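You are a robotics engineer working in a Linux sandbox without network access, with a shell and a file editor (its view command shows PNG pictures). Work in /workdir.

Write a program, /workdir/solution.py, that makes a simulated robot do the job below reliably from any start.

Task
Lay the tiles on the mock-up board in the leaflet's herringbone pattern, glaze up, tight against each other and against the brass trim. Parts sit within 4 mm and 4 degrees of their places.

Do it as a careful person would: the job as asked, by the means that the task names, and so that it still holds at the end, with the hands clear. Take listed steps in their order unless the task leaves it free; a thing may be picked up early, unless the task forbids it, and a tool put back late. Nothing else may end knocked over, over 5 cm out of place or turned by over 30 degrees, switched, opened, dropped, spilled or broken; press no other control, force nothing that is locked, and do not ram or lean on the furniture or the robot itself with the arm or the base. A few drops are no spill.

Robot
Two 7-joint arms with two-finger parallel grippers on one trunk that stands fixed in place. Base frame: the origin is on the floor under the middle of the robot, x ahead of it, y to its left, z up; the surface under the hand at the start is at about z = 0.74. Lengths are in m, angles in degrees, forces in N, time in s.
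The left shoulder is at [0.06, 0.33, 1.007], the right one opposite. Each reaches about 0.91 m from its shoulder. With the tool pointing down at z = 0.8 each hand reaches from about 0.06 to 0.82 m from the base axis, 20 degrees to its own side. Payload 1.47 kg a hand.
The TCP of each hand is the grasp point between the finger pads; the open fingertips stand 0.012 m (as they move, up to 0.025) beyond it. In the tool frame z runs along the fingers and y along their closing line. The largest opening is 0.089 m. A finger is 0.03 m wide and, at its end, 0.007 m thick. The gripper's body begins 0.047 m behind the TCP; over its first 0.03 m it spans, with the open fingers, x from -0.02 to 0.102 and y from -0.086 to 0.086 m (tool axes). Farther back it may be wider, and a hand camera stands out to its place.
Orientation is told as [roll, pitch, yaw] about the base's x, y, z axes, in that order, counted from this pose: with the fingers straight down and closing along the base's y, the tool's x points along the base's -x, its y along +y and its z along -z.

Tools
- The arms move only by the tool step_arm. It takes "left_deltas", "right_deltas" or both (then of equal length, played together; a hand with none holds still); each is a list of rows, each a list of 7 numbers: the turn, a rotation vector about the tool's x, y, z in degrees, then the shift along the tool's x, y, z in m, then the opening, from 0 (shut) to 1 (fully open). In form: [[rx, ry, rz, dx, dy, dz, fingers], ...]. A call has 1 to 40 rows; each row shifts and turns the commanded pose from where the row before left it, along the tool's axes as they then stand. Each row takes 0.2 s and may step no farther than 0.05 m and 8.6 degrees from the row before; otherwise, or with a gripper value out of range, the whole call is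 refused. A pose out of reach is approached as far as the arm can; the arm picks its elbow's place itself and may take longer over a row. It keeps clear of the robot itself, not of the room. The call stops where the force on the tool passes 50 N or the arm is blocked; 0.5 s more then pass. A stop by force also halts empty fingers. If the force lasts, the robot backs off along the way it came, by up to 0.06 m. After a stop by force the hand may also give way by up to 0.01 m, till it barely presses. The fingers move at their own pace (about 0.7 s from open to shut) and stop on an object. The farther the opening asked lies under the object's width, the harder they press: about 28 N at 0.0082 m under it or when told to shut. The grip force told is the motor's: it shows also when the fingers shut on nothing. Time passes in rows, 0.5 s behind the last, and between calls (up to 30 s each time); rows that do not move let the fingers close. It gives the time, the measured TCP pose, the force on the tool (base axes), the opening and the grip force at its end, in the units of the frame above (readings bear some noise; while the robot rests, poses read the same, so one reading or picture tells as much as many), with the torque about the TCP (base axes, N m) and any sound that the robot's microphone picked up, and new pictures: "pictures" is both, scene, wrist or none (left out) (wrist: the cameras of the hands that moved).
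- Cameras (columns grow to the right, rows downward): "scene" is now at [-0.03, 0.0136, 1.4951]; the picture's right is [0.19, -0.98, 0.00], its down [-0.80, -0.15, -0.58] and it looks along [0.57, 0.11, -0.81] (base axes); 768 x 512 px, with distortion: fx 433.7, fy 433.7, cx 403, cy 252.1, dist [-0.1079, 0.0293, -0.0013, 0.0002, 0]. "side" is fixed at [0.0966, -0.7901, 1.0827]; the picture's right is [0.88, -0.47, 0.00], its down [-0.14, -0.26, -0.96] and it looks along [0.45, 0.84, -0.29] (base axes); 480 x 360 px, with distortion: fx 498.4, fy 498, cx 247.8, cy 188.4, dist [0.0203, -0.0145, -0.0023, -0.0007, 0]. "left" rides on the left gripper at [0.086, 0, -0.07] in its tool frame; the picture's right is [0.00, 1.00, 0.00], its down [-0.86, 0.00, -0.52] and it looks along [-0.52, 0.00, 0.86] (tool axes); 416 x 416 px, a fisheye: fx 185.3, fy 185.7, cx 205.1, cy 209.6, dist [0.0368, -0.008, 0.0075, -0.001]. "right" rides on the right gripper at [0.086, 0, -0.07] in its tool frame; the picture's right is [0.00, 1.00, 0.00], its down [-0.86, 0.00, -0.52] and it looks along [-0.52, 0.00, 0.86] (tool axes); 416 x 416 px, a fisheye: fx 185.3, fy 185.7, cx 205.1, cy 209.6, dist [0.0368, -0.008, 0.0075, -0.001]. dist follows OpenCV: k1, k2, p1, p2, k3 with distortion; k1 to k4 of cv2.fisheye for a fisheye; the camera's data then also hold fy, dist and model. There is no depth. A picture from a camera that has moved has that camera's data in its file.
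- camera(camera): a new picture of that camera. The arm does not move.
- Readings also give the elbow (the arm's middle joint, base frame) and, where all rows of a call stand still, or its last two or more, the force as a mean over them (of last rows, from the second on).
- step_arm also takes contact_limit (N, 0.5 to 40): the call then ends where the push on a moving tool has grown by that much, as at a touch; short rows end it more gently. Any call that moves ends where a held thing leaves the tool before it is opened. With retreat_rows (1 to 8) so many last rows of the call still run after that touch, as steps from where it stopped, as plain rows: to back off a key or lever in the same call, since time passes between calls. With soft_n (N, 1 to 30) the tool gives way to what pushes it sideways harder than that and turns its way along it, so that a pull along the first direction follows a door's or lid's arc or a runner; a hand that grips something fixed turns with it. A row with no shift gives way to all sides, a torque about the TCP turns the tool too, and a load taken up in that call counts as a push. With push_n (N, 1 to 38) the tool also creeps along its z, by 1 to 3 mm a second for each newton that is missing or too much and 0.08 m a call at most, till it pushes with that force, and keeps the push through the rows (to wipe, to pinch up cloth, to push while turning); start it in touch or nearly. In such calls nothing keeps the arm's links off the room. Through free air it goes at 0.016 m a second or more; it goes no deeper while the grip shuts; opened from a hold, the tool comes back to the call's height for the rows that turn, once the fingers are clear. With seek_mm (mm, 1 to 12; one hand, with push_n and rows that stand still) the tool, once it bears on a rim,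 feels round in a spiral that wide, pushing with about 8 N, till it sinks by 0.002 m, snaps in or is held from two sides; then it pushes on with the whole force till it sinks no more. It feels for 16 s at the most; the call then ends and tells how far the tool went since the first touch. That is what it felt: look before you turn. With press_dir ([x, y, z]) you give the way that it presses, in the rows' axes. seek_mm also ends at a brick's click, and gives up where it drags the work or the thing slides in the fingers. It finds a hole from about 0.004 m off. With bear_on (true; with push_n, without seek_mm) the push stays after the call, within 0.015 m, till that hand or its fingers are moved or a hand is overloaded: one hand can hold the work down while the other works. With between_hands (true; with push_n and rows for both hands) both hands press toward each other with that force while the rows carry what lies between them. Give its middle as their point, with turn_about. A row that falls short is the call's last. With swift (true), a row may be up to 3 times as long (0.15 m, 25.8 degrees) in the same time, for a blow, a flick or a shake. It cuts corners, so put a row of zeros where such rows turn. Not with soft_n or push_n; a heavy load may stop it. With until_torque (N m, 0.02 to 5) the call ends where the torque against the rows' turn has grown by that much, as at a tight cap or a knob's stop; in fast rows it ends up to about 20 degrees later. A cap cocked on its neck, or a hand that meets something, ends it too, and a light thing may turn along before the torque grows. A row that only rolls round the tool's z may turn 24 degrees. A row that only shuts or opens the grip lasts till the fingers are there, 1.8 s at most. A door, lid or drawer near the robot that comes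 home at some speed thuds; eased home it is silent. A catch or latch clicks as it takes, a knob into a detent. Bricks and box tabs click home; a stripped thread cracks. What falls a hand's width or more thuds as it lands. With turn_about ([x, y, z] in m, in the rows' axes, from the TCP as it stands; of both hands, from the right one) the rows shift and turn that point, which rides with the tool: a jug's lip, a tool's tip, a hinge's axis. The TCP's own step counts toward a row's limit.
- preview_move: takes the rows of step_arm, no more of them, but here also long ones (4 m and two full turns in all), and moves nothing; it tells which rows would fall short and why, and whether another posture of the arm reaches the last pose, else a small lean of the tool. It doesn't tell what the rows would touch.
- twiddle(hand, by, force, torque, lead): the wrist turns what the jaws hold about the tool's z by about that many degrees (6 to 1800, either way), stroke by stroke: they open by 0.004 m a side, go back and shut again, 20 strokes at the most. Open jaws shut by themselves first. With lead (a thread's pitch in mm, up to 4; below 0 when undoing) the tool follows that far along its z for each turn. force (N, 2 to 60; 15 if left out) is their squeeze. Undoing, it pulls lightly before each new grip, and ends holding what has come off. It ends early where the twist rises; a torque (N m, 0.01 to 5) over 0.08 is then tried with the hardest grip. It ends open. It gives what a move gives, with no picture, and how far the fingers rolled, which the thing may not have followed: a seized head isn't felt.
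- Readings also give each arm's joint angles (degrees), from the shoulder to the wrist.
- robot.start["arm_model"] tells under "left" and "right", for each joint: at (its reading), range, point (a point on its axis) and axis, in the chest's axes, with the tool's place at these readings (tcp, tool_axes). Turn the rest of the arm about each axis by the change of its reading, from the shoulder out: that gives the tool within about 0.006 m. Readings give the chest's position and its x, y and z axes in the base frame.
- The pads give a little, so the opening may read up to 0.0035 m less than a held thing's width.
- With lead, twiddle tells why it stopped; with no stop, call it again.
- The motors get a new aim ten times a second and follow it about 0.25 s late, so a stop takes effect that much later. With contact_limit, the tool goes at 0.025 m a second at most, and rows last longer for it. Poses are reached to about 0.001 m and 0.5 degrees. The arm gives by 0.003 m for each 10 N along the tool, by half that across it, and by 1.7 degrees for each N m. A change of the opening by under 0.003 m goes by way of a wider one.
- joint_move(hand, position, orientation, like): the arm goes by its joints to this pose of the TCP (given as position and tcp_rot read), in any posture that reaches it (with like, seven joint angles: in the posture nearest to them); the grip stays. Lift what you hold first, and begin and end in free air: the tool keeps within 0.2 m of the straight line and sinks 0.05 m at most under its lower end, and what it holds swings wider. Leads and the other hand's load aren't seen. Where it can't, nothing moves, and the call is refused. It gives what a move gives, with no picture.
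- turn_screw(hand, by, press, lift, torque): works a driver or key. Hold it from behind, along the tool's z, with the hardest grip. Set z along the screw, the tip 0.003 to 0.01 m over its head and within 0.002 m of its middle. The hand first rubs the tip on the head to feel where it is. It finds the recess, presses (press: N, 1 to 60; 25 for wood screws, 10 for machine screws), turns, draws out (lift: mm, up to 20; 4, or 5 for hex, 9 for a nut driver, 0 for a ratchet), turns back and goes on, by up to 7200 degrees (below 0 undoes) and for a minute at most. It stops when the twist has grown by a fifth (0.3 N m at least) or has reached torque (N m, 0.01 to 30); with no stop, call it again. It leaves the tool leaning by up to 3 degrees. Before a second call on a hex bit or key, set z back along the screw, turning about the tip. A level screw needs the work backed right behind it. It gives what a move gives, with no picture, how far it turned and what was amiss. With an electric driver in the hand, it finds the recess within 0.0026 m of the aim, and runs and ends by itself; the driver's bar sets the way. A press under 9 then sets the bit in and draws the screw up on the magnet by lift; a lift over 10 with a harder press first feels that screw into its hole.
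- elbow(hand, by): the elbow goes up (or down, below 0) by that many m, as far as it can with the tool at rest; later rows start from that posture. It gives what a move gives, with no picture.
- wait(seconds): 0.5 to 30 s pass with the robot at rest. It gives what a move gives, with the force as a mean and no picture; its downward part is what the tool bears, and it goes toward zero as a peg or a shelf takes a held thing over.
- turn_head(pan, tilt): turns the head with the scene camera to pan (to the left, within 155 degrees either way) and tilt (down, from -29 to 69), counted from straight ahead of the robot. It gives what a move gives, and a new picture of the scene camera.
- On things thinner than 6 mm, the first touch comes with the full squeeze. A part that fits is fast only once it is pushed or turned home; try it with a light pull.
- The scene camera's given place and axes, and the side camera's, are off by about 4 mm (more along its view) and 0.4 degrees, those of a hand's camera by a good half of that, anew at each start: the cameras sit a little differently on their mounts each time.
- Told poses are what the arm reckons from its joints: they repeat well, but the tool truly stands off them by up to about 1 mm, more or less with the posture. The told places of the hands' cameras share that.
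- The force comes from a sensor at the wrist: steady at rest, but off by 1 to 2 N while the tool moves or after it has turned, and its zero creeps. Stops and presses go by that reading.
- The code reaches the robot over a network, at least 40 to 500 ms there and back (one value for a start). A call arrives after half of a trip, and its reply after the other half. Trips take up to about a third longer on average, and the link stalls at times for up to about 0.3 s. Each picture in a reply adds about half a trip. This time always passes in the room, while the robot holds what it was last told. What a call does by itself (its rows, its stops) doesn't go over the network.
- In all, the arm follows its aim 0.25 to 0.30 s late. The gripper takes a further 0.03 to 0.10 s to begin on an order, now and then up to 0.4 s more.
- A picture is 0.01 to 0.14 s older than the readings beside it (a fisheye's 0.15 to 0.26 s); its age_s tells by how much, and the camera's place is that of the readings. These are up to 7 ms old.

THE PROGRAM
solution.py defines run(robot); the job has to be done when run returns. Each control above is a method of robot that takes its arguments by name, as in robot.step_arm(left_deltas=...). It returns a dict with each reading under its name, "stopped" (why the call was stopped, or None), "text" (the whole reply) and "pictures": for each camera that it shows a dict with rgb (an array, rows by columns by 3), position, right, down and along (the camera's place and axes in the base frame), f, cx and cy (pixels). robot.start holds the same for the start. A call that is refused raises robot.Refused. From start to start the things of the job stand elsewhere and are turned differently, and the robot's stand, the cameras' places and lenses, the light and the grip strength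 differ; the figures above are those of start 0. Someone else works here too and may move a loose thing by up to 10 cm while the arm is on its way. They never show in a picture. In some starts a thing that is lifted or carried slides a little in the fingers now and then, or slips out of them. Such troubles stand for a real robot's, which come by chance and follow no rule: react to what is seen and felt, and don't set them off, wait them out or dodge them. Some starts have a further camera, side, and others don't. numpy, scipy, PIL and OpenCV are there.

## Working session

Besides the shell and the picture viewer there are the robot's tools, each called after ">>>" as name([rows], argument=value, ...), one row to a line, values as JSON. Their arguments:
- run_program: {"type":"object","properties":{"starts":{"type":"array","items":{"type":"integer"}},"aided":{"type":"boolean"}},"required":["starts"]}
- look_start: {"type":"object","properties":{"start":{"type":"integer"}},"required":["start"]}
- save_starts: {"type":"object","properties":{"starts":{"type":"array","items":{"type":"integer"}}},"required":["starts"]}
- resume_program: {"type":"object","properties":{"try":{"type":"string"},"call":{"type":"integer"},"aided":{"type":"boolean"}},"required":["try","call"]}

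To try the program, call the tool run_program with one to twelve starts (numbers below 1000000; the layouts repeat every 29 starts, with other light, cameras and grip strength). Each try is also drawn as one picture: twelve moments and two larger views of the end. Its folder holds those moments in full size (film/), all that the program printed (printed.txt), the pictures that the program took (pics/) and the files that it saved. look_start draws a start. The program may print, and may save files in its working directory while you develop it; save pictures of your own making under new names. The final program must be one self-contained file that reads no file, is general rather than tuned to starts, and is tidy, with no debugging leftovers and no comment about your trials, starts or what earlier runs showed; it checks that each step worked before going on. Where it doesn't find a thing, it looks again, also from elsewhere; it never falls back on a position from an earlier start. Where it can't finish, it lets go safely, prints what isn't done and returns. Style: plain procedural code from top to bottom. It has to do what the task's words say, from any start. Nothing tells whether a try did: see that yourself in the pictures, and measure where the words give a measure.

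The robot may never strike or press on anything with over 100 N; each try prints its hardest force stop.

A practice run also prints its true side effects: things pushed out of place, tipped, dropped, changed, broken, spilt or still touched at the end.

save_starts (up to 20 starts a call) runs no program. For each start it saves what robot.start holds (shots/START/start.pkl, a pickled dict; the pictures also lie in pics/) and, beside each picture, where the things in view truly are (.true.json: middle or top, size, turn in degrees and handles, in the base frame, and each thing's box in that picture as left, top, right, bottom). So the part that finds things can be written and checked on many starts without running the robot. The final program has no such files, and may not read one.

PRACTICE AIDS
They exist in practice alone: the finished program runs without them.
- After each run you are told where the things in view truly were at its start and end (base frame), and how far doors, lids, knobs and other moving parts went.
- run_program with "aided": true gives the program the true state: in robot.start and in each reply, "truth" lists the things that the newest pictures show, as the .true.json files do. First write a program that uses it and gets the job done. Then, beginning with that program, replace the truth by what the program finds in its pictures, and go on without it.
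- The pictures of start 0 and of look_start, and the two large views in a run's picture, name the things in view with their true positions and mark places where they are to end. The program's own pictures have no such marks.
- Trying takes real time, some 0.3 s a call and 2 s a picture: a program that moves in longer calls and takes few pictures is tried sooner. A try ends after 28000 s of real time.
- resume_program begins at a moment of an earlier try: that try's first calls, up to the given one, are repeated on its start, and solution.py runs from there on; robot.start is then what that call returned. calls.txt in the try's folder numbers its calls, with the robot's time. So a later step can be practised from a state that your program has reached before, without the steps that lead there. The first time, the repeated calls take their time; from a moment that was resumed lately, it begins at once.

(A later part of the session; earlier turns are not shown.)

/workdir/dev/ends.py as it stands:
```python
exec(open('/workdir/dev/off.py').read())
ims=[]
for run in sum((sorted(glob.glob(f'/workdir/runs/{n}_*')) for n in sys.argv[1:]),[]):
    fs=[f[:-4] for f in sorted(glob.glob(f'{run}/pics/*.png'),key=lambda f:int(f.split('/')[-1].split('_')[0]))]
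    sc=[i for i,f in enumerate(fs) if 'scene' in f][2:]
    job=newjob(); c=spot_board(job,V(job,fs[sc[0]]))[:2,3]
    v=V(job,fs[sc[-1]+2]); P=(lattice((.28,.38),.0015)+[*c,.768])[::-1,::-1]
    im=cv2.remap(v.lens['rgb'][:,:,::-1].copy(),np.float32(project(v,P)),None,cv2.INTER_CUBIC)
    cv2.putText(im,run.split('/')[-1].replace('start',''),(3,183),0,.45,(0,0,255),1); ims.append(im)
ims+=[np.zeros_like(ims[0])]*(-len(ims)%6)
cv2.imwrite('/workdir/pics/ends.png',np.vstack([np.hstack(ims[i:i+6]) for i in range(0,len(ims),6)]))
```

>>> run_program(starts=[975143,461264,214556,833696,160412,845869,605108,115655,46108,440150])

```text
start 975143: the program ran to its end; ended at 1100 s after 403 calls; force stops 0; side effects: none; picture: runs/034_start975143/film.png
truly, at the start (base frame, m): green half tile middle [0.573, -0.331, 0.745], turned -22.0 degrees; white backsplash tile middle [0.659, 0.357, 0.745], turned -82.0 degrees; white backsplash tile middle [0.718, -0.345, 0.745], turned 9.0 degrees; white half tile middle [0.323, -0.209, 0.745], turned 164.0 degrees; green half tile middle [0.783, 0.367, 0.745], turned -112.0 degrees; green backsplash tile middle [0.444, 0.516, 0.745], turned 81.0 degrees; green backsplash tile middle [0.659, -0.176, 0.745], turned -89.0 degrees; green backsplash tile middle [0.398, 0.323, 0.745], turned -152.0 degrees; green half tile middle [0.59, 0.48, 0.745], turned -13.0 degrees; white half tile middle [0.447, -0.233, 0.745], turned 53.0 degrees; white backsplash tile middle [0.56, -0.152, 0.745], turned -102.0 degrees; white backsplash tile middle [0.868, 0.437, 0.745], turned -97.0 degrees; white backsplash tile middle [0.556, 0.363, 0.745], turned -88.0 degrees; green half tile middle [0.395, -0.403,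 0.745], turned -174.0 degrees; green backsplash tile middle [0.665, 0.626, 0.745], turned -83.0 degrees
truly, at the end (base frame, m): green half tile middle [0.685, 0.027, 0.763], turned 0.0 degrees; white backsplash tile middle [0.685, 0.151, 0.763], turned -90.0 degrees; white backsplash tile middle [0.585, 0.052, 0.763], turned 90.0 degrees; white half tile middle [0.685, -0.023, 0.763], turned -180.0 degrees; green half tile middle [0.536, 0.226, 0.763], turned -90.0 degrees; green backsplash tile middle [0.56, -0.023, 0.763], turned 0.0 degrees; green backsplash tile middle [0.561, 0.176, 0.763], turned 0.0 degrees; green backsplash tile middle [0.611, 0.126, 0.763], turned 180.0 degrees; green half tile middle [0.685, 0.226, 0.763], turned 0.0 degrees; white half tile middle [0.586, 0.226, 0.763], turned 90.0 degrees; white backsplash tile middle [0.636, 0.002, 0.763], turned -90.0 degrees; white backsplash tile middle [0.535, 0.101, 0.763], turned -90.0 degrees; white backsplash tile middle [0.636, 0.201, 0.763], turned -90.0 degrees; green half tile middle [0.535, 0.027, 0.763], turned 180.0 degrees; green backsplash tile middle [0.66, 0.076, 0.763], turned 0.0 degrees
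Setback: the white tile slipped out of the fingers
All 15 tiles are laid and checked.

start 461264: the program ran to its end; ended at 990 s after 369 calls; force stops 0; side effects: none; picture: runs/034_start461264/film.png
truly, at the start (base frame, m): green half tile middle [0.769, -0.453, 0.745], turned -45.0 degrees; white backsplash tile middle [0.733, 0.308, 0.745], turned -31.0 degrees; white backsplash tile middle [0.814, -0.28, 0.745], turned 10.0 degrees; white half tile middle [0.456, -0.259, 0.745], turned 13.0 degrees; green half tile middle [0.91, 0.293, 0.745], turned 37.0 degrees; green backsplash tile middle [0.457, 0.361, 0.745], turned -150.0 degrees; green backsplash tile middle [0.694, -0.274, 0.745], turned 120.0 degrees; green backsplash tile middle [0.463, 0.166, 0.745], turned 179.0 degrees; green half tile middle [0.61, 0.465, 0.745], turned 177.0 degrees; white half tile middle [0.602, -0.391, 0.745], turned -123.0 degrees; white backsplash tile middle [0.581, -0.298, 0.745], turned -4.0 degrees; white backsplash tile middle [0.822, 0.451, 0.745], turned 83.0 degrees; white backsplash tile middle [0.582, 0.282, 0.745], turned -112.0 degrees; green half tile middle [0.474, -0.401, 0.745], turned 131.0 degrees; green backsplash tile middle [0.715, 0.496, 0.745], turned 112.0 degrees
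truly, at the end (base frame, m): green half tile middle [0.735, -0.073, 0.763], turned 0.0 degrees; white backsplash tile middle [0.686, 0.101, 0.763], turned -90.0 degrees; white backsplash tile middle [0.635, -0.048, 0.763], turned 90.0 degrees; white half tile middle [0.636, 0.126, 0.763], turned 0.0 degrees; green half tile middle [0.586, -0.073, 0.763], turned 0.0 degrees; green backsplash tile middle [0.61, -0.123, 0.763], turned 0.0 degrees; green backsplash tile middle [0.661, 0.026, 0.763], turned 0.0 degrees; green backsplash tile middle [0.611, 0.076, 0.763], turned 180.0 degrees; green half tile middle [0.735, 0.126, 0.763], turned -180.0 degrees; white half tile middle [0.735, -0.123, 0.763], turned -90.0 degrees; white backsplash tile middle [0.686, -0.098, 0.763], turned 90.0 degrees; white backsplash tile middle [0.585, 0.001, 0.763], turned -90.0 degrees; white backsplash tile middle [0.735, 0.051, 0.763], turned -90.0 degrees; green half tile middle [0.586, 0.126, 0.763], turned 180.0 degrees; green backsplash tile middle [0.71, -0.024, 0.763], turned -180.0 degrees
Setback: the green tile slipped out of the fingers
All 15 tiles are laid and checked.

start 214556: the program ran to its end; ended at 1118 s after 383 calls; force stops 0; side effects: none; picture: runs/034_start214556/film.png
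truly, at the start (base frame, m): green half tile middle [0.688, -0.452, 0.745], turned -117.0 degrees; white backsplash tile middle [0.659, 0.253, 0.745], turned -89.0 degrees; white backsplash tile middle [0.782, -0.317, 0.745], turned -30.0 degrees; white half tile middle [0.447, -0.288, 0.745], turned -53.0 degrees; green half tile middle [0.731, 0.267, 0.745], turned 16.0 degrees; green backsplash tile middle [0.31, 0.431, 0.745], turned -126.0 degrees; green backsplash tile middle [0.666, -0.29, 0.745], turned -102.0 degrees; green backsplash tile middle [0.333, 0.22, 0.745], turned 29.0 degrees; green half tile middle [0.469, 0.298, 0.745], turned -33.0 degrees; white half tile middle [0.559, -0.382, 0.745], turned 9.0 degrees; white backsplash tile middle [0.55, -0.278, 0.745], turned -56.0 degrees; white backsplash tile middle [0.856, 0.322, 0.745], turned 73.0 degrees; white backsplash tile middle [0.557, 0.263, 0.745], turned 93.0 degrees; green half tile middle [0.586, -0.515, 0.745], turned 141.0 degrees; green backsplash tile middle [0.701, 0.413, 0.745], turned 59.0 degrees
truly, at the end (base frame, m): green half tile middle [0.685, -0.073, 0.763], turned -90.0 degrees; white backsplash tile middle [0.636, -0.098, 0.763], turned -90.0 degrees; white backsplash tile middle [0.585, -0.048, 0.763], turned -90.0 degrees; white half tile middle [0.586, 0.126, 0.763], turned -90.0 degrees; green half tile middle [0.536, 0.126, 0.763], turned 0.0 degrees; green backsplash tile middle [0.56, -0.123, 0.763], turned 180.0 degrees; green backsplash tile middle [0.561, 0.076, 0.763], turned 180.0 degrees; green backsplash tile middle [0.611, 0.026, 0.763], turned 0.0 degrees; green half tile middle [0.685, 0.126, 0.763], turned 0.0 degrees; white half tile middle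 [0.685, -0.123, 0.763], turned 0.0 degrees; white backsplash tile middle [0.636, 0.101, 0.763], turned -90.0 degrees; white backsplash tile middle [0.536, 0.001, 0.763], turned 90.0 degrees; white backsplash tile middle [0.685, 0.051, 0.763], turned 90.0 degrees; green half tile middle [0.536, -0.073, 0.763], turned 180.0 degrees; green backsplash tile middle [0.66, -0.024, 0.763], turned 0.0 degrees
Setback: the white tile slipped out of the fingers
All 15 tiles are laid and checked.

start 833696: the program ran to its end; ended at 1152 s after 391 calls; force stops 0; side effects: none; picture: runs/034_start833696/film.png
truly, at the start (base frame, m): green half tile middle [0.816, -0.323, 0.745], turned -10.0 degrees; white backsplash tile middle [0.66, 0.359, 0.745], turned 102.0 degrees; white backsplash tile middle [0.74, -0.172, 0.745], turned 83.0 degrees; white half tile middle [0.405, -0.039, 0.745], turned -106.0 degrees; green half tile middle [0.817, 0.359, 0.745], turned 117.0 degrees; green backsplash tile middle [0.414, 0.503, 0.745], turned -116.0 degrees; green backsplash tile middle [0.663, -0.162, 0.745], turned -83.0 degrees; green backsplash tile middle [0.395, 0.349, 0.745], turned -120.0 degrees; green half tile middle [0.533, 0.462, 0.745], turned -141.0 degrees; white half tile middle [0.625, -0.29, 0.745], turned -126.0 degrees; white backsplash tile middle [0.582, -0.146, 0.745], turned -85.0 degrees; white backsplash tile middle [0.888, 0.513, 0.745], turned -81.0 degrees; white backsplash tile middle [0.571, 0.352, 0.745], turned -80.0 degrees; green half tile middle [0.418, -0.204, 0.745], turned 134.0 degrees; green backsplash tile middle [0.663, 0.584, 0.745], turned -88.0 degrees
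truly, at the end (base frame, m): green half tile middle [0.685, 0.027, 0.763], turned 0.0 degrees; white backsplash tile middle [0.685, 0.151, 0.763], turned 90.0 degrees; white backsplash tile middle [0.585, 0.052, 0.763], turned 90.0 degrees; white half tile middle [0.586, 0.226, 0.763], turned -90.0 degrees; green half tile middle [0.536, 0.226, 0.763], turned 180.0 degrees; green backsplash tile middle [0.561, -0.023, 0.763], turned 180.0 degrees; green backsplash tile middle [0.561, 0.176, 0.763], turned 0.0 degrees; green backsplash tile middle [0.611, 0.126, 0.763], turned 0.0 degrees; green half tile middle [0.685, 0.226, 0.763], turned -180.0 degrees; white half tile middle [0.685, -0.023, 0.763], turned -90.0 degrees; white backsplash tile middle [0.636, 0.002, 0.763], turned -90.0 degrees; white backsplash tile middle [0.535, 0.101, 0.763], turned -90.0 degrees; white backsplash tile middle [0.636, 0.201, 0.763], turned -90.0 degrees; green half tile middle [0.535, 0.027, 0.763], turned 180.0 degrees; green backsplash tile middle [0.66, 0.076, 0.763], turned 0.0 degrees
Setback: the white tile slipped out of the fingers
Setback: the green half tile slipped out of the fingers
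All 15 tiles are laid and checked.

start 160412: the program ran to its end; ended at 1096 s after 380 calls; force stops 0; side effects: none; picture: runs/034_start160412/film.png
truly, at the start (base frame, m): green half tile middle [0.616, -0.404, 0.745], turned 165.0 degrees; white backsplash tile middle [0.692, 0.259, 0.745], turned 112.0 degrees; white backsplash tile middle [0.777, -0.32, 0.745], turned 64.0 degrees; white half tile middle [0.366, -0.127, 0.745], turned 47.0 degrees; green half tile middle [0.828, 0.349, 0.745], turned -9.0 degrees; green backsplash tile middle [0.326, 0.338, 0.745], turned -118.0 degrees; green backsplash tile middle [0.657, -0.283, 0.745], turned -70.0 degrees; green backsplash tile middle [0.458, 0.237, 0.745], turned -112.0 degrees; green half tile middle [0.549, 0.363, 0.745], turned 107.0 degrees; white half tile middle [0.528, -0.484, 0.745], turned -61.0 degrees; white backsplash tile middle [0.575, -0.275, 0.745], turned -89.0 degrees; white backsplash tile middle [0.827, 0.47, 0.745], turned 32.0 degrees; white backsplash tile middle [0.55, 0.25, 0.745], turned -87.0 degrees; green half tile middle [0.373, -0.271, 0.745], turned 128.0 degrees; green backsplash tile middle [0.547, 0.498, 0.745], turned -62.0 degrees; tile leaflet middle [0.879, 0.025, 0.873], turned -84.0 degrees
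truly, at the end (base frame, m): green half tile middle [0.685, -0.074, 0.763], turned -180.0 degrees; white backsplash tile middle [0.636, 0.1, 0.763], turned 90.0 degrees; white backsplash tile middle [0.586, -0.049, 0.763], turned 90.0 degrees; white half tile middle [0.586, 0.125, 0.763], turned 0.0 degrees; green half tile middle [0.536, -0.073, 0.763], turned -90.0 degrees; green backsplash tile middle [0.561, -0.124, 0.763], turned 0.0 degrees; green backsplash tile middle [0.611, 0.026, 0.763], turned 180.0 degrees; green backsplash tile middle [0.56, 0.076, 0.763], turned 0.0 degrees; green half tile middle [0.685, 0.125, 0.763], turned 90.0 degrees; white half tile middle [0.685, -0.124, 0.763], turned 0.0 degrees; white backsplash tile middle [0.636, -0.099, 0.763], turned -90.0 degrees; white backsplash tile middle [0.536, 0.001, 0.763], turned -90.0 degrees; white backsplash tile middle [0.685, 0.051, 0.763], turned -90.0 degrees; green half tile middle [0.536, 0.125, 0.763], turned 90.0 degrees; green backsplash tile middle [0.66, -0.024, 0.763], turned 0.0 degrees
All 15 tiles are laid and checked.

start 845869: the program ran to its end; ended at 1087 s after 395 calls; force stops 0; side effects: none; picture: runs/034_start845869/film.png
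truly, at the start (base frame, m): green half tile middle [0.772, -0.311, 0.745], turned -96.0 degrees; white backsplash tile middle [0.65, 0.297, 0.745], turned -84.0 degrees; white backsplash tile middle [0.847, -0.165, 0.745], turned 93.0 degrees; white half tile middle [0.352, -0.085, 0.745], turned 168.0 degrees; green half tile middle [0.75, 0.273, 0.745], turned -90.0 degrees; green backsplash tile middle [0.303, 0.418, 0.745], turned 8.0 degrees; green backsplash tile middle [0.692, -0.196, 0.745], turned -66.0 degrees; green backsplash tile middle [0.361, 0.307, 0.745], turned -46.0 degrees; green half tile middle [0.451, 0.449, 0.745], turned -137.0 degrees; white half tile middle [0.681, -0.404, 0.745], turned -72.0 degrees; white backsplash tile middle [0.57, -0.203, 0.745], turned 128.0 degrees; white backsplash tile middle [0.827, 0.48, 0.745], turned -106.0 degrees; white backsplash tile middle [0.542, 0.323, 0.745], turned -147.0 degrees; green half tile middle [0.42, -0.176, 0.745], turned 148.0 degrees; green backsplash tile middle [0.677, 0.443, 0.745], turned 79.0 degrees
truly, at the end (base frame, m): green half tile middle [0.685, -0.023, 0.763], turned -90.0 degrees; white backsplash tile middle [0.685, 0.101, 0.763], turned -90.0 degrees; white backsplash tile middle [0.535, 0.051, 0.763], turned 90.0 degrees; white half tile middle [0.586, 0.176, 0.763], turned -180.0 degrees; green half tile middle [0.536, -0.023, 0.763], turned -90.0 degrees; green backsplash tile middle [0.56, -0.073, 0.763], turned 0.0 degrees; green backsplash tile middle [0.611, 0.076, 0.763], turned 0.0 degrees; green backsplash tile middle [0.561, 0.126, 0.763], turned 0.0 degrees; green half tile middle [0.685, 0.176, 0.763], turned -180.0 degrees; white half tile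 middle [0.685, -0.073, 0.763], turned -90.0 degrees; white backsplash tile middle [0.636, -0.049, 0.763], turned 90.0 degrees; white backsplash tile middle [0.585, 0.002, 0.763], turned -90.0 degrees; white backsplash tile middle [0.636, 0.151, 0.763], turned -90.0 degrees; green half tile middle [0.536, 0.176, 0.763], turned 180.0 degrees; green backsplash tile middle [0.66, 0.026, 0.763], turned -180.0 degrees
Setback: the white tile slipped out of the fingers
All 15 tiles are laid and checked.

start 605108: the program ran to its end; ended at 929 s after 353 calls; force stops 0; side effects: none; picture: runs/034_start605108/film.png
truly, at the start (base frame, m): green half tile middle [0.667, -0.342, 0.745], turned 32.0 degrees; white backsplash tile middle [0.657, 0.408, 0.745], turned -80.0 degrees; white backsplash tile middle [0.794, -0.061, 0.745], turned -37.0 degrees; white half tile middle [0.396, 0.019, 0.745], turned -31.0 degrees; green half tile middle [0.752, 0.41, 0.745], turned -99.0 degrees; green backsplash tile middle [0.434, 0.589, 0.745], turned 14.0 degrees; green backsplash tile middle [0.682, -0.111, 0.745], turned -84.0 degrees; green backsplash tile middle [0.285, 0.373, 0.745], turned -168.0 degrees; green half tile middle [0.449, 0.48, 0.745], turned -120.0 degrees; white half tile middle [0.683, -0.238, 0.745], turned -102.0 degrees; white backsplash tile middle [0.573, -0.099, 0.745], turned -97.0 degrees; white backsplash tile middle [0.822, 0.574, 0.745], turned 136.0 degrees; white backsplash tile middle [0.561, 0.397, 0.745], turned -88.0 degrees; green half tile middle [0.487, -0.177, 0.745], turned -81.0 degrees; green backsplash tile middle [0.691, 0.548, 0.745], turned -136.0 degrees; tile leaflet middle [0.925, 0.262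, 0.873], turned -82.0 degrees
truly, at the end (base frame, m): green half tile middle [0.685, 0.077, 0.763], turned 90.0 degrees; white backsplash tile middle [0.685, 0.201, 0.763], turned -90.0 degrees; white backsplash tile middle [0.585, 0.102, 0.763], turned 90.0 degrees; white half tile middle [0.586, 0.276, 0.763], turned 0.0 degrees; green half tile middle [0.536, 0.077, 0.763], turned 180.0 degrees; green backsplash tile middle [0.561, 0.226, 0.763], turned 0.0 degrees; green backsplash tile middle [0.611, 0.176, 0.763], turned 0.0 degrees; green backsplash tile middle [0.56, 0.027, 0.763], turned 180.0 degrees; green half tile middle [0.685, 0.276, 0.763], turned -90.0 degrees; white half tile middle [0.685, 0.027, 0.763], turned -90.0 degrees; white backsplash tile middle [0.636, 0.052, 0.763], turned -90.0 degrees; white backsplash tile middle [0.536, 0.151, 0.763], turned 90.0 degrees; white backsplash tile middle [0.636, 0.251, 0.763], turned -90.0 degrees; green half tile middle [0.536, 0.276, 0.763], turned 0.0 degrees; green backsplash tile middle [0.66, 0.126, 0.763], turned -180.0 degrees
All 15 tiles are laid and checked.

start 115655: the program ran to its end; ended at 956 s after 367 calls; force stops 0; side effects: none; picture: runs/034_start115655/film.png
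truly, at the start (base frame, m): green half tile middle [0.669, -0.216, 0.745], turned -112.0 degrees; white backsplash tile middle [0.722, 0.41, 0.745], turned 77.0 degrees; white backsplash tile middle [0.817, -0.084, 0.745], turned -144.0 degrees; white half tile middle [0.431, -0.116, 0.745], turned -123.0 degrees; green half tile middle [0.809, 0.393, 0.745], turned 6.0 degrees; green backsplash tile middle [0.414, 0.579, 0.745], turned 120.0 degrees; green backsplash tile middle [0.71, -0.112, 0.745], turned -89.0 degrees; green backsplash tile middle [0.461, 0.313, 0.745], turned -54.0 degrees; green half tile middle [0.592, 0.541, 0.745], turned -97.0 degrees; white half tile middle [0.553, -0.356, 0.745], turned -120.0 degrees; white backsplash tile middle [0.563, -0.089, 0.745], turned -13.0 degrees; white backsplash tile middle [0.843, 0.555, 0.745], turned 126.0 degrees; white backsplash tile middle [0.592, 0.437, 0.745], turned -120.0 degrees; green half tile middle [0.519, -0.193, 0.745], turned 158.0 degrees; green backsplash tile middle [0.717, 0.572, 0.745], turned -114.0 degrees
truly, at the end (base frame, m): green half tile middle [0.586, 0.077, 0.763], turned -90.0 degrees; white backsplash tile middle [0.735, 0.201, 0.763], turned 90.0 degrees; white backsplash tile middle [0.636, 0.101, 0.763], turned -90.0 degrees; white half tile middle [0.636, 0.276, 0.763], turned -90.0 degrees; green half tile middle [0.735, 0.077, 0.763], turned 0.0 degrees; green backsplash tile middle [0.661, 0.176, 0.763], turned 180.0 degrees; green backsplash tile middle [0.611, 0.027, 0.763], turned 180.0 degrees; green backsplash tile middle [0.611, 0.226, 0.763], turned 0.0 degrees; green half tile middle [0.735, 0.276, 0.763], turned -90.0 degrees; white half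 tile middle [0.735, 0.027, 0.763], turned -180.0 degrees; white backsplash tile middle [0.686, 0.052, 0.763], turned -90.0 degrees; white backsplash tile middle [0.586, 0.151, 0.763], turned -90.0 degrees; white backsplash tile middle [0.686, 0.251, 0.763], turned -90.0 degrees; green half tile middle [0.586, 0.276, 0.763], turned -180.0 degrees; green backsplash tile middle [0.71, 0.126, 0.763], turned 0.0 degrees
All 15 tiles are laid and checked.

start 46108: the program ran to its end; ended at 1046 s after 401 calls; force stops 0; side effects: none; picture: runs/034_start46108/film.png
truly, at the start (base frame, m): green half tile middle [0.688, -0.384, 0.745], turned -144.0 degrees; white backsplash tile middle [0.784, 0.148, 0.745], turned -92.0 degrees; white backsplash tile middle [0.751, -0.263, 0.745], turned 92.0 degrees; white half tile middle [0.402, -0.197, 0.745], turned -92.0 degrees; green half tile middle [0.741, 0.273, 0.745], turned -97.0 degrees; green backsplash tile middle [0.343, 0.436, 0.745], turned -153.0 degrees; green backsplash tile middle [0.64, -0.254, 0.745], turned -103.0 degrees; green backsplash tile middle [0.334, 0.216, 0.745], turned -176.0 degrees; green half tile middle [0.689, 0.455, 0.745], turned -88.0 degrees; white half tile middle [0.466, -0.467, 0.745], turned -44.0 degrees; white backsplash tile middle [0.536, -0.272, 0.745], turned -48.0 degrees; white backsplash tile middle [0.79, 0.392, 0.745], turned 59.0 degrees; white backsplash tile middle [0.497, 0.324, 0.745], turned -57.0 degrees; green half tile middle [0.361, -0.313, 0.745], turned 25.0 degrees; green backsplash tile middle [0.637, 0.296, 0.745], turned -78.0 degrees
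truly, at the end (base frame, m): green half tile middle [0.685, -0.073, 0.763], turned -90.0 degrees; white backsplash tile middle [0.536, 0.001, 0.763], turned -90.0 degrees; white backsplash tile middle [0.636, 0.101, 0.763], turned 90.0 degrees; white half tile middle [0.586, 0.126, 0.763], turned -90.0 degrees; green half tile middle [0.685, 0.126, 0.763], turned -90.0 degrees; green backsplash tile middle [0.56, -0.123, 0.763], turned 180.0 degrees; green backsplash tile middle [0.611, 0.026, 0.763], turned 180.0 degrees; green backsplash tile middle [0.66, -0.024, 0.763], turned -180.0 degrees; green half tile middle [0.536, 0.126, 0.763], turned -90.0 degrees; white half tile middle [0.685, -0.123, 0.763], turned 0.0 degrees; white backsplash tile middle [0.585, -0.048, 0.763], turned -90.0 degrees; white backsplash tile middle [0.636, -0.099, 0.763], turned -90.0 degrees; white backsplash tile middle [0.685, 0.051, 0.763], turned -90.0 degrees; green half tile middle [0.536, -0.073, 0.763], turned 0.0 degrees; green backsplash tile middle [0.561, 0.076, 0.763], turned 0.0 degrees
Setback: the green tile slipped out of the fingers
Setback: the white tile slipped out of the fingers
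All 15 tiles are laid and checked.

start 440150: the program ran to its end; ended at 1076 s after 387 calls; force stops 0; side effects: none; picture: runs/034_start440150/film.png
truly, at the start (base frame, m): green half tile middle [0.709, -0.487, 0.745], turned 114.0 degrees; white backsplash tile middle [0.646, 0.213, 0.745], turned -90.0 degrees; white backsplash tile middle [0.852, -0.36, 0.745], turned -153.0 degrees; white half tile middle [0.359, -0.276, 0.745], turned 58.0 degrees; green half tile middle [0.772, 0.15, 0.745], turned 155.0 degrees; green backsplash tile middle [0.344, 0.307, 0.745], turned 135.0 degrees; green backsplash tile middle [0.72, -0.32, 0.745], turned 42.0 degrees; green backsplash tile middle [0.467, 0.234, 0.745], turned -74.0 degrees; green half tile middle [0.461, 0.339, 0.745], turned 94.0 degrees; white half tile middle [0.475, -0.392, 0.745], turned -54.0 degrees; white backsplash tile middle [0.569, -0.323, 0.745], turned 76.0 degrees; white backsplash tile middle [0.874, 0.346, 0.745], turned -150.0 degrees; white backsplash tile middle [0.57, 0.2, 0.745], turned -84.0 degrees; green half tile middle [0.585, -0.479, 0.745], turned -104.0 degrees; green backsplash tile middle [0.593, 0.467, 0.745], turned -122.0 degrees
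truly, at the end (base frame, m): green half tile middle [0.685, -0.123, 0.763], turned -180.0 degrees; white backsplash tile middle [0.636, 0.051, 0.763], turned -90.0 degrees; white backsplash tile middle [0.585, -0.098, 0.763], turned -90.0 degrees; white half tile middle [0.586, 0.076, 0.763], turned 90.0 degrees; green half tile middle [0.536, -0.123, 0.763], turned 90.0 degrees; green backsplash tile middle [0.66, -0.074, 0.763], turned 0.0 degrees; green backsplash tile middle [0.611, -0.024, 0.763], turned 0.0 degrees; green backsplash tile middle [0.561, 0.026, 0.763], turned 0.0 degrees; green half tile middle [0.685, 0.076, 0.763], turned 90.0 degrees; white half tile middle [0.685, -0.173, 0.763], turned 0.0 degrees; white backsplash tile middle [0.685, 0.001, 0.763], turned 90.0 degrees; white backsplash tile middle [0.536, -0.049, 0.763], turned 90.0 degrees; white backsplash tile middle [0.636, -0.149, 0.763], turned -90.0 degrees; green half tile middle [0.536, 0.076, 0.763], turned -90.0 degrees; green backsplash tile middle [0.561, -0.174, 0.763], turned -180.0 degrees
Setback: the green half tile slipped out of the fingers
All 15 tiles are laid and checked.
```

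```bash
cd /workdir; python3 dev/ends.py 033 034
```

```text
(no output)
```

View /workdir/pics/ends.png

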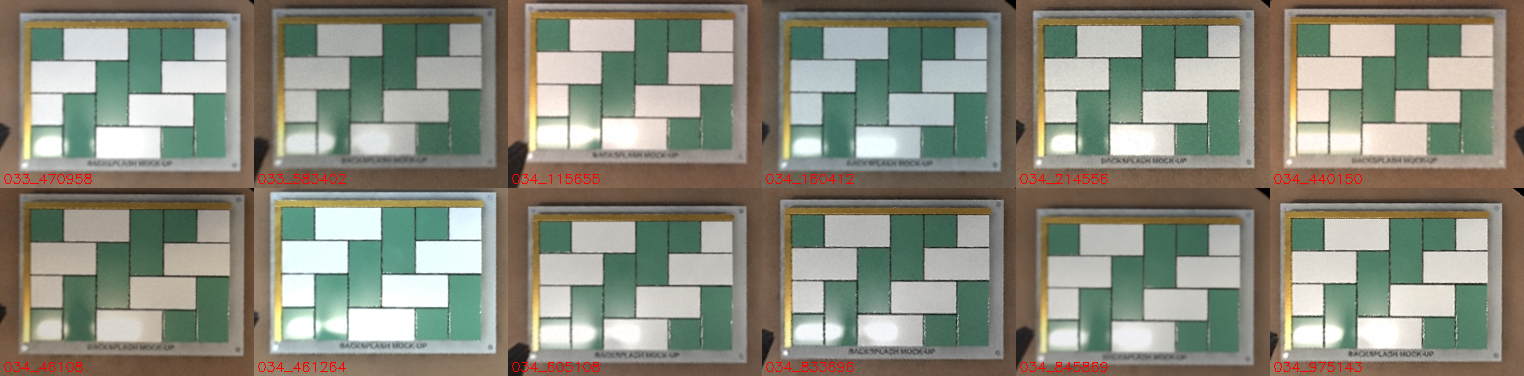

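>>> run_program(starts=[37973,142042,509090,956761,461226,797682,904546,812436,621485,436833])

```text
start 37973: the program ran to its end; ended at 1140 s after 384 calls; force stops 0; side effects: none; picture: runs/035_start37973/film.png
truly, at the start (base frame, m): green half tile middle [0.728, -0.32, 0.745], turned 165.0 degrees; white backsplash tile middle [0.725, 0.304, 0.745], turned -94.0 degrees; white backsplash tile middle [0.822, -0.124, 0.745], turned -134.0 degrees; white half tile middle [0.623, -0.216, 0.745], turned -49.0 degrees; green half tile middle [0.825, 0.29, 0.745], turned -56.0 degrees; green backsplash tile middle [0.524, 0.535, 0.745], turned -56.0 degrees; green backsplash tile middle [0.724, -0.195, 0.745], turned -94.0 degrees; green backsplash tile middle [0.464, 0.304, 0.745], turned 169.0 degrees; green half tile middle [0.648, 0.481, 0.745], turned -159.0 degrees; white half tile middle [0.565, -0.309, 0.745], turned -145.0 degrees; white backsplash tile middle [0.488, -0.152, 0.745], turned -88.0 degrees; white backsplash tile middle [0.903, 0.418, 0.745], turned 164.0 degrees; white backsplash tile middle [0.64, 0.316, 0.745], turned -109.0 degrees; green half tile middle [0.425, -0.275, 0.745], turned 75.0 degrees; green backsplash tile middle [0.782, 0.471, 0.745], turned -89.0 degrees
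truly, at the end (base frame, m): green half tile middle [0.585, -0.023, 0.763], turned 180.0 degrees; white backsplash tile middle [0.735, 0.101, 0.763], turned -90.0 degrees; white backsplash tile middle [0.586, 0.051, 0.763], turned -90.0 degrees; white half tile middle [0.636, 0.176, 0.763], turned -90.0 degrees; green half tile middle [0.735, -0.023, 0.763], turned -90.0 degrees; green backsplash tile middle [0.661, 0.076, 0.763], turned 0.0 degrees; green backsplash tile middle [0.611, 0.126, 0.763], turned 180.0 degrees; green backsplash tile middle [0.71, 0.026, 0.763], turned -180.0 degrees; green half tile middle [0.735, 0.176, 0.763], turned -180.0 degrees; white half tile middle [0.735, -0.073, 0.763], turned -90.0 degrees; white backsplash tile middle [0.686, -0.049, 0.763], turned -90.0 degrees; white backsplash tile middle [0.635, 0.002, 0.763], turned 90.0 degrees; white backsplash tile middle [0.686, 0.151, 0.763], turned -90.0 degrees; green half tile middle [0.586, 0.176, 0.763], turned 90.0 degrees; green backsplash tile middle [0.611, -0.074, 0.763], turned -180.0 degrees
Setback: a finger met something beside the green half tile
Setback: the green tile slipped out of the fingers
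All 15 tiles are laid and checked.

start 142042: the program ran to its end; ended at 966 s after 357 calls; force stops 0; side effects: none; picture: runs/035_start142042/film.png
truly, at the start (base frame, m): green half tile middle [0.707, -0.225, 0.745], turned 16.0 degrees; white backsplash tile middle [0.668, 0.411, 0.745], turned -90.0 degrees; white backsplash tile middle [0.738, -0.105, 0.745], turned -78.0 degrees; white half tile middle [0.361, -0.058, 0.745], turned -110.0 degrees; green half tile middle [0.823, 0.387, 0.745], turned -97.0 degrees; green backsplash tile middle [0.397, 0.528, 0.745], turned -94.0 degrees; green backsplash tile middle [0.648, -0.105, 0.745], turned 101.0 degrees; green backsplash tile middle [0.391, 0.21, 0.745], turned 149.0 degrees; green half tile middle [0.541, 0.518, 0.745], turned -89.0 degrees; white half tile middle [0.425, -0.181, 0.745], turned -45.0 degrees; white backsplash tile middle [0.553, -0.143, 0.745], turned -78.0 degrees; white backsplash tile middle [0.755, 0.545, 0.745], turned -84.0 degrees; white backsplash tile middle [0.53, 0.401, 0.745], turned -54.0 degrees; green half tile middle [0.467, -0.36, 0.745], turned -87.0 degrees; green backsplash tile middle [0.656, 0.596, 0.745], turned -69.0 degrees
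truly, at the end (base frame, m): green half tile middle [0.685, 0.077, 0.763], turned 0.0 degrees; white backsplash tile middle [0.685, 0.201, 0.763], turned -90.0 degrees; white backsplash tile middle [0.585, 0.102, 0.763], turned -90.0 degrees; white half tile middle [0.586, 0.276, 0.763], turned -90.0 degrees; green half tile middle [0.536, 0.276, 0.763], turned -180.0 degrees; green backsplash tile middle [0.56, 0.027, 0.763], turned 180.0 degrees; green backsplash tile middle [0.66, 0.126, 0.763], turned 0.0 degrees; green backsplash tile middle [0.561, 0.226, 0.763], turned 180.0 degrees; green half tile middle [0.685, 0.276, 0.763], turned -90.0 degrees; white half tile middle [0.685, 0.027, 0.763], turned 0.0 degrees; white backsplash tile middle [0.636, 0.051, 0.763], turned -90.0 degrees; white backsplash tile middle [0.536, 0.151, 0.763], turned 90.0 degrees; white backsplash tile middle [0.636, 0.251, 0.763], turned -90.0 degrees; green half tile middle [0.536, 0.077, 0.763], turned -90.0 degrees; green backsplash tile middle [0.611, 0.176, 0.763], turned 0.0 degrees
All 15 tiles are laid and checked.

start 509090: the program ran to its end; ended at 972 s after 376 calls; force stops 0; side effects: none; picture: runs/035_start509090/film.png
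truly, at the start (base frame, m): green half tile middle [0.64, -0.416, 0.745], turned 72.0 degrees; white backsplash tile middle [0.661, 0.316, 0.745], turned -94.0 degrees; white backsplash tile middle [0.687, -0.314, 0.745], turned 77.0 degrees; white half tile middle [0.379, -0.25, 0.745], turned 175.0 degrees; green half tile middle [0.832, 0.306, 0.745], turned 92.0 degrees; green backsplash tile middle [0.363, 0.417, 0.745], turned 150.0 degrees; green backsplash tile middle [0.689, -0.188, 0.745], turned -75.0 degrees; green backsplash tile middle [0.444, 0.301, 0.745], turned -133.0 degrees; green half tile middle [0.591, 0.486, 0.745], turned -113.0 degrees; white half tile middle [0.57, -0.318, 0.745], turned -91.0 degrees; white backsplash tile middle [0.559, -0.205, 0.745], turned -91.0 degrees; white backsplash tile middle [0.808, 0.402, 0.745], turned 113.0 degrees; white backsplash tile middle [0.568, 0.348, 0.745], turned 123.0 degrees; green half tile middle [0.488, -0.245, 0.745], turned 17.0 degrees; green backsplash tile middle [0.685, 0.448, 0.745], turned -120.0 degrees
truly, at the end (base frame, m): green half tile middle [0.685, -0.023, 0.763], turned 90.0 degrees; white backsplash tile middle [0.636, 0.15, 0.763], turned -90.0 degrees; white backsplash tile middle [0.586, 0.001, 0.763], turned 90.0 degrees; white half tile middle [0.586, 0.175, 0.763], turned 180.0 degrees; green half tile middle [0.536, -0.023, 0.763], turned 0.0 degrees; green backsplash tile middle [0.611, 0.076, 0.763], turned 180.0 degrees; green backsplash tile middle [0.561, 0.126, 0.763], turned 0.0 degrees; green backsplash tile middle [0.66, 0.026, 0.763], turned 0.0 degrees; green half tile middle [0.685, 0.175, 0.763], turned -180.0 degrees; white half tile middle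 [0.685, -0.073, 0.763], turned -90.0 degrees; white backsplash tile middle [0.636, -0.049, 0.763], turned -90.0 degrees; white backsplash tile middle [0.536, 0.051, 0.763], turned 90.0 degrees; white backsplash tile middle [0.685, 0.101, 0.763], turned 90.0 degrees; green half tile middle [0.536, 0.175, 0.763], turned 90.0 degrees; green backsplash tile middle [0.561, -0.073, 0.763], turned 180.0 degrees
Setback: the fingers did not close on the green half tile
All 15 tiles are laid and checked.

start 956761: the program ran to its end; ended at 1151 s after 406 calls; force stops 0; side effects: none; picture: runs/035_start956761/film.png
truly, at the start (base frame, m): green half tile middle [0.654, -0.397, 0.745], turned -20.0 degrees; white backsplash tile middle [0.659, 0.303, 0.745], turned -90.0 degrees; white backsplash tile middle [0.855, -0.231, 0.745], turned -55.0 degrees; white half tile middle [0.378, -0.105, 0.745], turned -168.0 degrees; green half tile middle [0.761, 0.336, 0.745], turned 109.0 degrees; green backsplash tile middle [0.322, 0.401, 0.745], turned -13.0 degrees; green backsplash tile middle [0.71, -0.277, 0.745], turned 129.0 degrees; green backsplash tile middle [0.359, 0.231, 0.745], turned -29.0 degrees; green half tile middle [0.573, 0.432, 0.745], turned 49.0 degrees; white half tile middle [0.512, -0.327, 0.745], turned -50.0 degrees; white backsplash tile middle [0.554, -0.211, 0.745], turned -107.0 degrees; white backsplash tile middle [0.801, 0.471, 0.745], turned -126.0 degrees; white backsplash tile middle [0.477, 0.311, 0.745], turned -68.0 degrees; green half tile middle [0.565, -0.451, 0.745], turned 177.0 degrees; green backsplash tile middle [0.68, 0.481, 0.745], turned -86.0 degrees
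truly, at the end (base frame, m): green half tile middle [0.685, -0.023, 0.763], turned 0.0 degrees; white backsplash tile middle [0.685, 0.101, 0.763], turned -90.0 degrees; white backsplash tile middle [0.536, 0.051, 0.763], turned -90.0 degrees; white half tile middle [0.586, 0.176, 0.763], turned -90.0 degrees; green half tile middle [0.536, 0.176, 0.763], turned 90.0 degrees; green backsplash tile middle [0.66, 0.026, 0.763], turned 0.0 degrees; green backsplash tile middle [0.561, -0.073, 0.763], turned 0.0 degrees; green backsplash tile middle [0.611, 0.076, 0.763], turned 0.0 degrees; green half tile middle [0.685, 0.176, 0.763], turned 0.0 degrees; white half tile middle [0.685, -0.073, 0.763], turned 0.0 degrees; white backsplash tile middle [0.636, -0.048, 0.763], turned -90.0 degrees; white backsplash tile middle [0.586, 0.002, 0.763], turned 90.0 degrees; white backsplash tile middle [0.636, 0.151, 0.763], turned -90.0 degrees; green half tile middle [0.536, -0.023, 0.763], turned 180.0 degrees; green backsplash tile middle [0.561, 0.126, 0.763], turned -180.0 degrees
Setback: the white tile slipped out of the fingers
All 15 tiles are laid and checked.

start 461226: the program ran to its end; ended at 1126 s after 432 calls; force stops 0; side effects: none; picture: runs/035_start461226/film.png
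truly, at the start (base frame, m): green half tile middle [0.787, -0.396, 0.745], turned -31.0 degrees; white backsplash tile middle [0.721, 0.324, 0.745], turned -91.0 degrees; white backsplash tile middle [0.874, -0.224, 0.745], turned 26.0 degrees; white half tile middle [0.432, -0.073, 0.745], turned 14.0 degrees; green half tile middle [0.797, 0.284, 0.745], turned 80.0 degrees; green backsplash tile middle [0.572, 0.414, 0.745], turned -177.0 degrees; green backsplash tile middle [0.743, -0.197, 0.745], turned -85.0 degrees; green backsplash tile middle [0.381, 0.241, 0.745], turned -16.0 degrees; green half tile middle [0.554, 0.52, 0.745], turned 152.0 degrees; white half tile middle [0.552, -0.224, 0.745], turned 87.0 degrees; white backsplash tile middle [0.637, -0.2, 0.745], turned -101.0 degrees; white backsplash tile middle [0.734, 0.544, 0.745], turned -3.0 degrees; white backsplash tile middle [0.624, 0.306, 0.745], turned -69.0 degrees; green half tile middle [0.507, -0.422, 0.745], turned 38.0 degrees; green backsplash tile middle [0.744, 0.447, 0.745], turned -93.0 degrees
truly, at the end (base frame, m): green half tile middle [0.586, -0.024, 0.763], turned 0.0 degrees; white backsplash tile middle [0.735, 0.101, 0.763], turned -90.0 degrees; white backsplash tile middle [0.586, 0.051, 0.763], turned 90.0 degrees; white half tile middle [0.636, 0.176, 0.763], turned 90.0 degrees; green half tile middle [0.586, 0.176, 0.763], turned 90.0 degrees; green backsplash tile middle [0.71, 0.026, 0.763], turned -180.0 degrees; green backsplash tile middle [0.611, 0.126, 0.763], turned 180.0 degrees; green backsplash tile middle [0.611, -0.074, 0.763], turned 0.0 degrees; green half tile middle [0.735, 0.176, 0.763], turned 90.0 degrees; white half tile middle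 [0.735, -0.073, 0.763], turned 90.0 degrees; white backsplash tile middle [0.686, -0.049, 0.763], turned -90.0 degrees; white backsplash tile middle [0.636, 0.001, 0.763], turned -90.0 degrees; white backsplash tile middle [0.686, 0.151, 0.763], turned -90.0 degrees; green half tile middle [0.735, -0.024, 0.763], turned 90.0 degrees; green backsplash tile middle [0.661, 0.076, 0.763], turned 0.0 degrees
Setback: the fingers did not close on the green half tile
All 15 tiles are laid and checked.

start 797682: the program ran to its end; ended at 1106 s after 402 calls; force stops 0; side effects: none; picture: runs/035_start797682/film.png
truly, at the start (base frame, m): green half tile middle [0.596, -0.334, 0.745], turned 152.0 degrees; white backsplash tile middle [0.682, 0.34, 0.745], turned -167.0 degrees; white backsplash tile middle [0.774, -0.208, 0.745], turned -98.0 degrees; white half tile middle [0.308, -0.127, 0.745], turned -110.0 degrees; green half tile middle [0.801, 0.206, 0.745], turned 4.0 degrees; green backsplash tile middle [0.407, 0.496, 0.745], turned -164.0 degrees; green backsplash tile middle [0.662, -0.207, 0.745], turned -92.0 degrees; green backsplash tile middle [0.402, 0.302, 0.745], turned -105.0 degrees; green half tile middle [0.548, 0.509, 0.745], turned 8.0 degrees; white half tile middle [0.494, -0.382, 0.745], turned 21.0 degrees; white backsplash tile middle [0.593, -0.2, 0.745], turned 91.0 degrees; white backsplash tile middle [0.823, 0.533, 0.745], turned 72.0 degrees; white backsplash tile middle [0.565, 0.315, 0.745], turned 115.0 degrees; green half tile middle [0.467, -0.221, 0.745], turned -38.0 degrees; green backsplash tile middle [0.701, 0.459, 0.745], turned -91.0 degrees
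truly, at the end (base frame, m): green half tile middle [0.685, -0.023, 0.763], turned -180.0 degrees; white backsplash tile middle [0.636, 0.151, 0.763], turned 90.0 degrees; white backsplash tile middle [0.636, -0.048, 0.763], turned -90.0 degrees; white half tile middle [0.586, 0.176, 0.763], turned -180.0 degrees; green half tile middle [0.536, -0.023, 0.763], turned 0.0 degrees; green backsplash tile middle [0.66, 0.026, 0.763], turned -180.0 degrees; green backsplash tile middle [0.561, -0.073, 0.763], turned -180.0 degrees; green backsplash tile middle [0.561, 0.126, 0.763], turned 0.0 degrees; green half tile middle [0.536, 0.176, 0.763], turned 0.0 degrees; white half tile middle [0.685, -0.073, 0.763], turned 0.0 degrees; white backsplash tile middle [0.586, 0.001, 0.763], turned 90.0 degrees; white backsplash tile middle [0.535, 0.051, 0.763], turned -90.0 degrees; white backsplash tile middle [0.685, 0.101, 0.763], turned 90.0 degrees; green half tile middle [0.685, 0.176, 0.763], turned 0.0 degrees; green backsplash tile middle [0.611, 0.076, 0.763], turned 0.0 degrees
Setback: the green tile slipped out of the fingers
Setback: the white half tile slipped out of the fingers
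Setback: the white tile slipped out of the fingers
All 15 tiles are laid and checked.

start 904546: the program ran to its end; ended at 1042 s after 371 calls; force stops 0; side effects: none; picture: runs/035_start904546/film.png
truly, at the start (base frame, m): green half tile middle [0.684, -0.355, 0.745], turned 122.0 degrees; white backsplash tile middle [0.679, 0.3, 0.745], turned -102.0 degrees; white backsplash tile middle [0.746, -0.229, 0.745], turned -102.0 degrees; white half tile middle [0.417, -0.166, 0.745], turned 156.0 degrees; green half tile middle [0.793, 0.271, 0.745], turned 164.0 degrees; green backsplash tile middle [0.566, 0.587, 0.745], turned 134.0 degrees; green backsplash tile middle [0.649, -0.22, 0.745], turned -84.0 degrees; green backsplash tile middle [0.434, 0.295, 0.745], turned -22.0 degrees; green half tile middle [0.529, 0.425, 0.745], turned 29.0 degrees; white half tile middle [0.554, -0.39, 0.745], turned -165.0 degrees; white backsplash tile middle [0.56, -0.207, 0.745], turned -93.0 degrees; white backsplash tile middle [0.846, 0.405, 0.745], turned 58.0 degrees; white backsplash tile middle [0.59, 0.3, 0.745], turned -78.0 degrees; green half tile middle [0.408, -0.325, 0.745], turned 133.0 degrees; green backsplash tile middle [0.676, 0.465, 0.745], turned 68.0 degrees
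truly, at the end (base frame, m): green half tile middle [0.685, -0.023, 0.763], turned -180.0 degrees; white backsplash tile middle [0.685, 0.101, 0.763], turned -90.0 degrees; white backsplash tile middle [0.585, 0.002, 0.763], turned -90.0 degrees; white half tile middle [0.586, 0.176, 0.763], turned 180.0 degrees; green half tile middle [0.536, -0.023, 0.763], turned 90.0 degrees; green backsplash tile middle [0.66, 0.026, 0.763], turned -180.0 degrees; green backsplash tile middle [0.611, 0.076, 0.763], turned 180.0 degrees; green backsplash tile middle [0.561, 0.126, 0.763], turned 0.0 degrees; green half tile middle [0.685, 0.176, 0.763], turned 0.0 degrees; white half tile middle [0.685, -0.073, 0.763], turned -180.0 degrees; white backsplash tile middle [0.636, -0.049, 0.763], turned -90.0 degrees; white backsplash tile middle [0.535, 0.051, 0.763], turned 90.0 degrees; white backsplash tile middle [0.636, 0.151, 0.763], turned -90.0 degrees; green half tile middle [0.536, 0.176, 0.763], turned 180.0 degrees; green backsplash tile middle [0.561, -0.073, 0.763], turned 0.0 degrees
Setback: the fingers did not close on the white tile
Setback: the white tile slipped out of the fingers
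All 15 tiles are laid and checked.

start 812436: the program ran to its end; ended at 992 s after 361 calls; force stops 0; side effects: none; picture: runs/035_start812436/film.png
truly, at the start (base frame, m): green half tile middle [0.724, -0.478, 0.745], turned 157.0 degrees; white backsplash tile middle [0.672, 0.315, 0.745], turned -79.0 degrees; white backsplash tile middle [0.799, -0.334, 0.745], turned 112.0 degrees; white half tile middle [0.44, -0.165, 0.745], turned -40.0 degrees; green half tile middle [0.854, 0.282, 0.745], turned -23.0 degrees; green backsplash tile middle [0.375, 0.418, 0.745], turned 154.0 degrees; green backsplash tile middle [0.66, -0.244, 0.745], turned -67.0 degrees; green backsplash tile middle [0.398, 0.195, 0.745], turned 107.0 degrees; green half tile middle [0.616, 0.58, 0.745], turned 140.0 degrees; white half tile middle [0.574, -0.471, 0.745], turned -50.0 degrees; white backsplash tile middle [0.561, -0.329, 0.745], turned 73.0 degrees; white backsplash tile middle [0.784, 0.516, 0.745], turned -133.0 degrees; white backsplash tile middle [0.54, 0.341, 0.745], turned -103.0 degrees; green half tile middle [0.333, -0.306, 0.745], turned -44.0 degrees; green backsplash tile middle [0.68, 0.451, 0.745], turned -88.0 degrees
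truly, at the end (base frame, m): green half tile middle [0.536, 0.175, 0.763], turned 180.0 degrees; white backsplash tile middle [0.685, 0.101, 0.763], turned -90.0 degrees; white backsplash tile middle [0.535, 0.051, 0.763], turned 90.0 degrees; white half tile middle [0.586, 0.175, 0.763], turned 0.0 degrees; green half tile middle [0.536, -0.023, 0.763], turned 90.0 degrees; green backsplash tile middle [0.561, -0.074, 0.763], turned -180.0 degrees; green backsplash tile middle [0.611, 0.076, 0.763], turned 0.0 degrees; green backsplash tile middle [0.561, 0.126, 0.763], turned 180.0 degrees; green half tile middle [0.685, 0.175, 0.763], turned 90.0 degrees; white half tile middle [0.685, -0.073, 0.763], turned 0.0 degrees; white backsplash tile middle [0.636, -0.049, 0.763], turned 90.0 degrees; white backsplash tile middle [0.585, 0.001, 0.763], turned 90.0 degrees; white backsplash tile middle [0.636, 0.15, 0.763], turned -90.0 degrees; green half tile middle [0.685, -0.024, 0.763], turned 0.0 degrees; green backsplash tile middle [0.66, 0.026, 0.763], turned 0.0 degrees
All 15 tiles are laid and checked.

start 621485: the program ran to its end; ended at 1030 s after 377 calls; force stops 0; side effects: none; picture: runs/035_start621485/film.png
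truly, at the start (base frame, m): green half tile middle [0.706, -0.36, 0.745], turned -151.0 degrees; white backsplash tile middle [0.753, 0.344, 0.745], turned 92.0 degrees; white backsplash tile middle [0.822, -0.333, 0.745], turned -24.0 degrees; white half tile middle [0.455, -0.127, 0.745], turned -173.0 degrees; green half tile middle [0.849, 0.276, 0.745], turned -87.0 degrees; green backsplash tile middle [0.405, 0.422, 0.745], turned 170.0 degrees; green backsplash tile middle [0.767, -0.193, 0.745], turned 134.0 degrees; green backsplash tile middle [0.468, 0.283, 0.745], turned -95.0 degrees; green half tile middle [0.575, 0.363, 0.745], turned 117.0 degrees; white half tile middle [0.498, -0.248, 0.745], turned -72.0 degrees; white backsplash tile middle [0.626, -0.205, 0.745], turned -87.0 degrees; white backsplash tile middle [0.827, 0.488, 0.745], turned 70.0 degrees; white backsplash tile middle [0.664, 0.292, 0.745], turned -90.0 degrees; green half tile middle [0.359, -0.237, 0.745], turned 39.0 degrees; green backsplash tile middle [0.686, 0.541, 0.745], turned -112.0 degrees
truly, at the end (base frame, m): green half tile middle [0.735, -0.023, 0.763], turned -90.0 degrees; white backsplash tile middle [0.686, 0.151, 0.763], turned 90.0 degrees; white backsplash tile middle [0.636, 0.002, 0.763], turned 90.0 degrees; white half tile middle [0.636, 0.176, 0.763], turned -180.0 degrees; green half tile middle [0.586, -0.023, 0.763], turned -90.0 degrees; green backsplash tile middle [0.661, 0.076, 0.763], turned 180.0 degrees; green backsplash tile middle [0.71, 0.026, 0.763], turned -180.0 degrees; green backsplash tile middle [0.611, 0.126, 0.763], turned 0.0 degrees; green half tile middle [0.735, 0.176, 0.763], turned 90.0 degrees; white half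 tile middle [0.735, -0.073, 0.763], turned -90.0 degrees; white backsplash tile middle [0.686, -0.048, 0.763], turned -90.0 degrees; white backsplash tile middle [0.586, 0.051, 0.763], turned -90.0 degrees; white backsplash tile middle [0.735, 0.101, 0.763], turned -90.0 degrees; green half tile middle [0.586, 0.176, 0.763], turned 0.0 degrees; green backsplash tile middle [0.611, -0.073, 0.763], turned 180.0 degrees
Setback: the white tile slipped out of the fingers
All 15 tiles are laid and checked.

start 436833: the program ran to its end; ended at 1101 s after 393 calls; force stops 0; side effects: none; picture: runs/035_start436833/film.png
truly, at the start (base frame, m): green half tile middle [0.771, -0.018, 0.745], turned -179.0 degrees; white backsplash tile middle [0.669, 0.521, 0.745], turned 177.0 degrees; white backsplash tile middle [0.776, 0.075, 0.745], turned -177.0 degrees; white half tile middle [0.359, 0.106, 0.745], turned -135.0 degrees; green half tile middle [0.847, 0.65, 0.745], turned 69.0 degrees; green backsplash tile middle [0.456, 0.675, 0.745], turned -175.0 degrees; green backsplash tile middle [0.661, 0.045, 0.745], turned -107.0 degrees; green backsplash tile middle [0.397, 0.456, 0.745], turned -89.0 degrees; green half tile middle [0.493, 0.778, 0.745], turned 126.0 degrees; white half tile middle [0.524, -0.184, 0.745], turned -82.0 degrees; white backsplash tile middle [0.579, 0.034, 0.745], turned -87.0 degrees; white backsplash tile middle [0.745, 0.695, 0.745], turned -91.0 degrees; white backsplash tile middle [0.535, 0.552, 0.745], turned -99.0 degrees; green half tile middle [0.443, 0.088, 0.745], turned -85.0 degrees; green backsplash tile middle [0.637, 0.636, 0.745], turned 135.0 degrees
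truly, at the end (base frame, m): green half tile middle [0.685, 0.227, 0.763], turned -90.0 degrees; white backsplash tile middle [0.585, 0.252, 0.763], turned 90.0 degrees; white backsplash tile middle [0.636, 0.201, 0.763], turned -90.0 degrees; white half tile middle [0.586, 0.426, 0.763], turned -90.0 degrees; green half tile middle [0.536, 0.227, 0.763], turned 180.0 degrees; green backsplash tile middle [0.561, 0.177, 0.763], turned 180.0 degrees; green backsplash tile middle [0.611, 0.326, 0.763], turned 0.0 degrees; green backsplash tile middle [0.561, 0.376, 0.763], turned 0.0 degrees; green half tile middle [0.536, 0.426, 0.763], turned 90.0 degrees; white half tile middle [0.685, 0.177, 0.763], turned -90.0 degrees; white backsplash tile middle [0.636, 0.401, 0.763], turned -90.0 degrees; white backsplash tile middle [0.536, 0.301, 0.763], turned -90.0 degrees; white backsplash tile middle [0.685, 0.351, 0.763], turned -90.0 degrees; green half tile middle [0.685, 0.426, 0.763], turned -90.0 degrees; green backsplash tile middle [0.66, 0.276, 0.763], turned -180.0 degrees
Setback: the white tile slipped out of the fingers
All 15 tiles are laid and checked.
```

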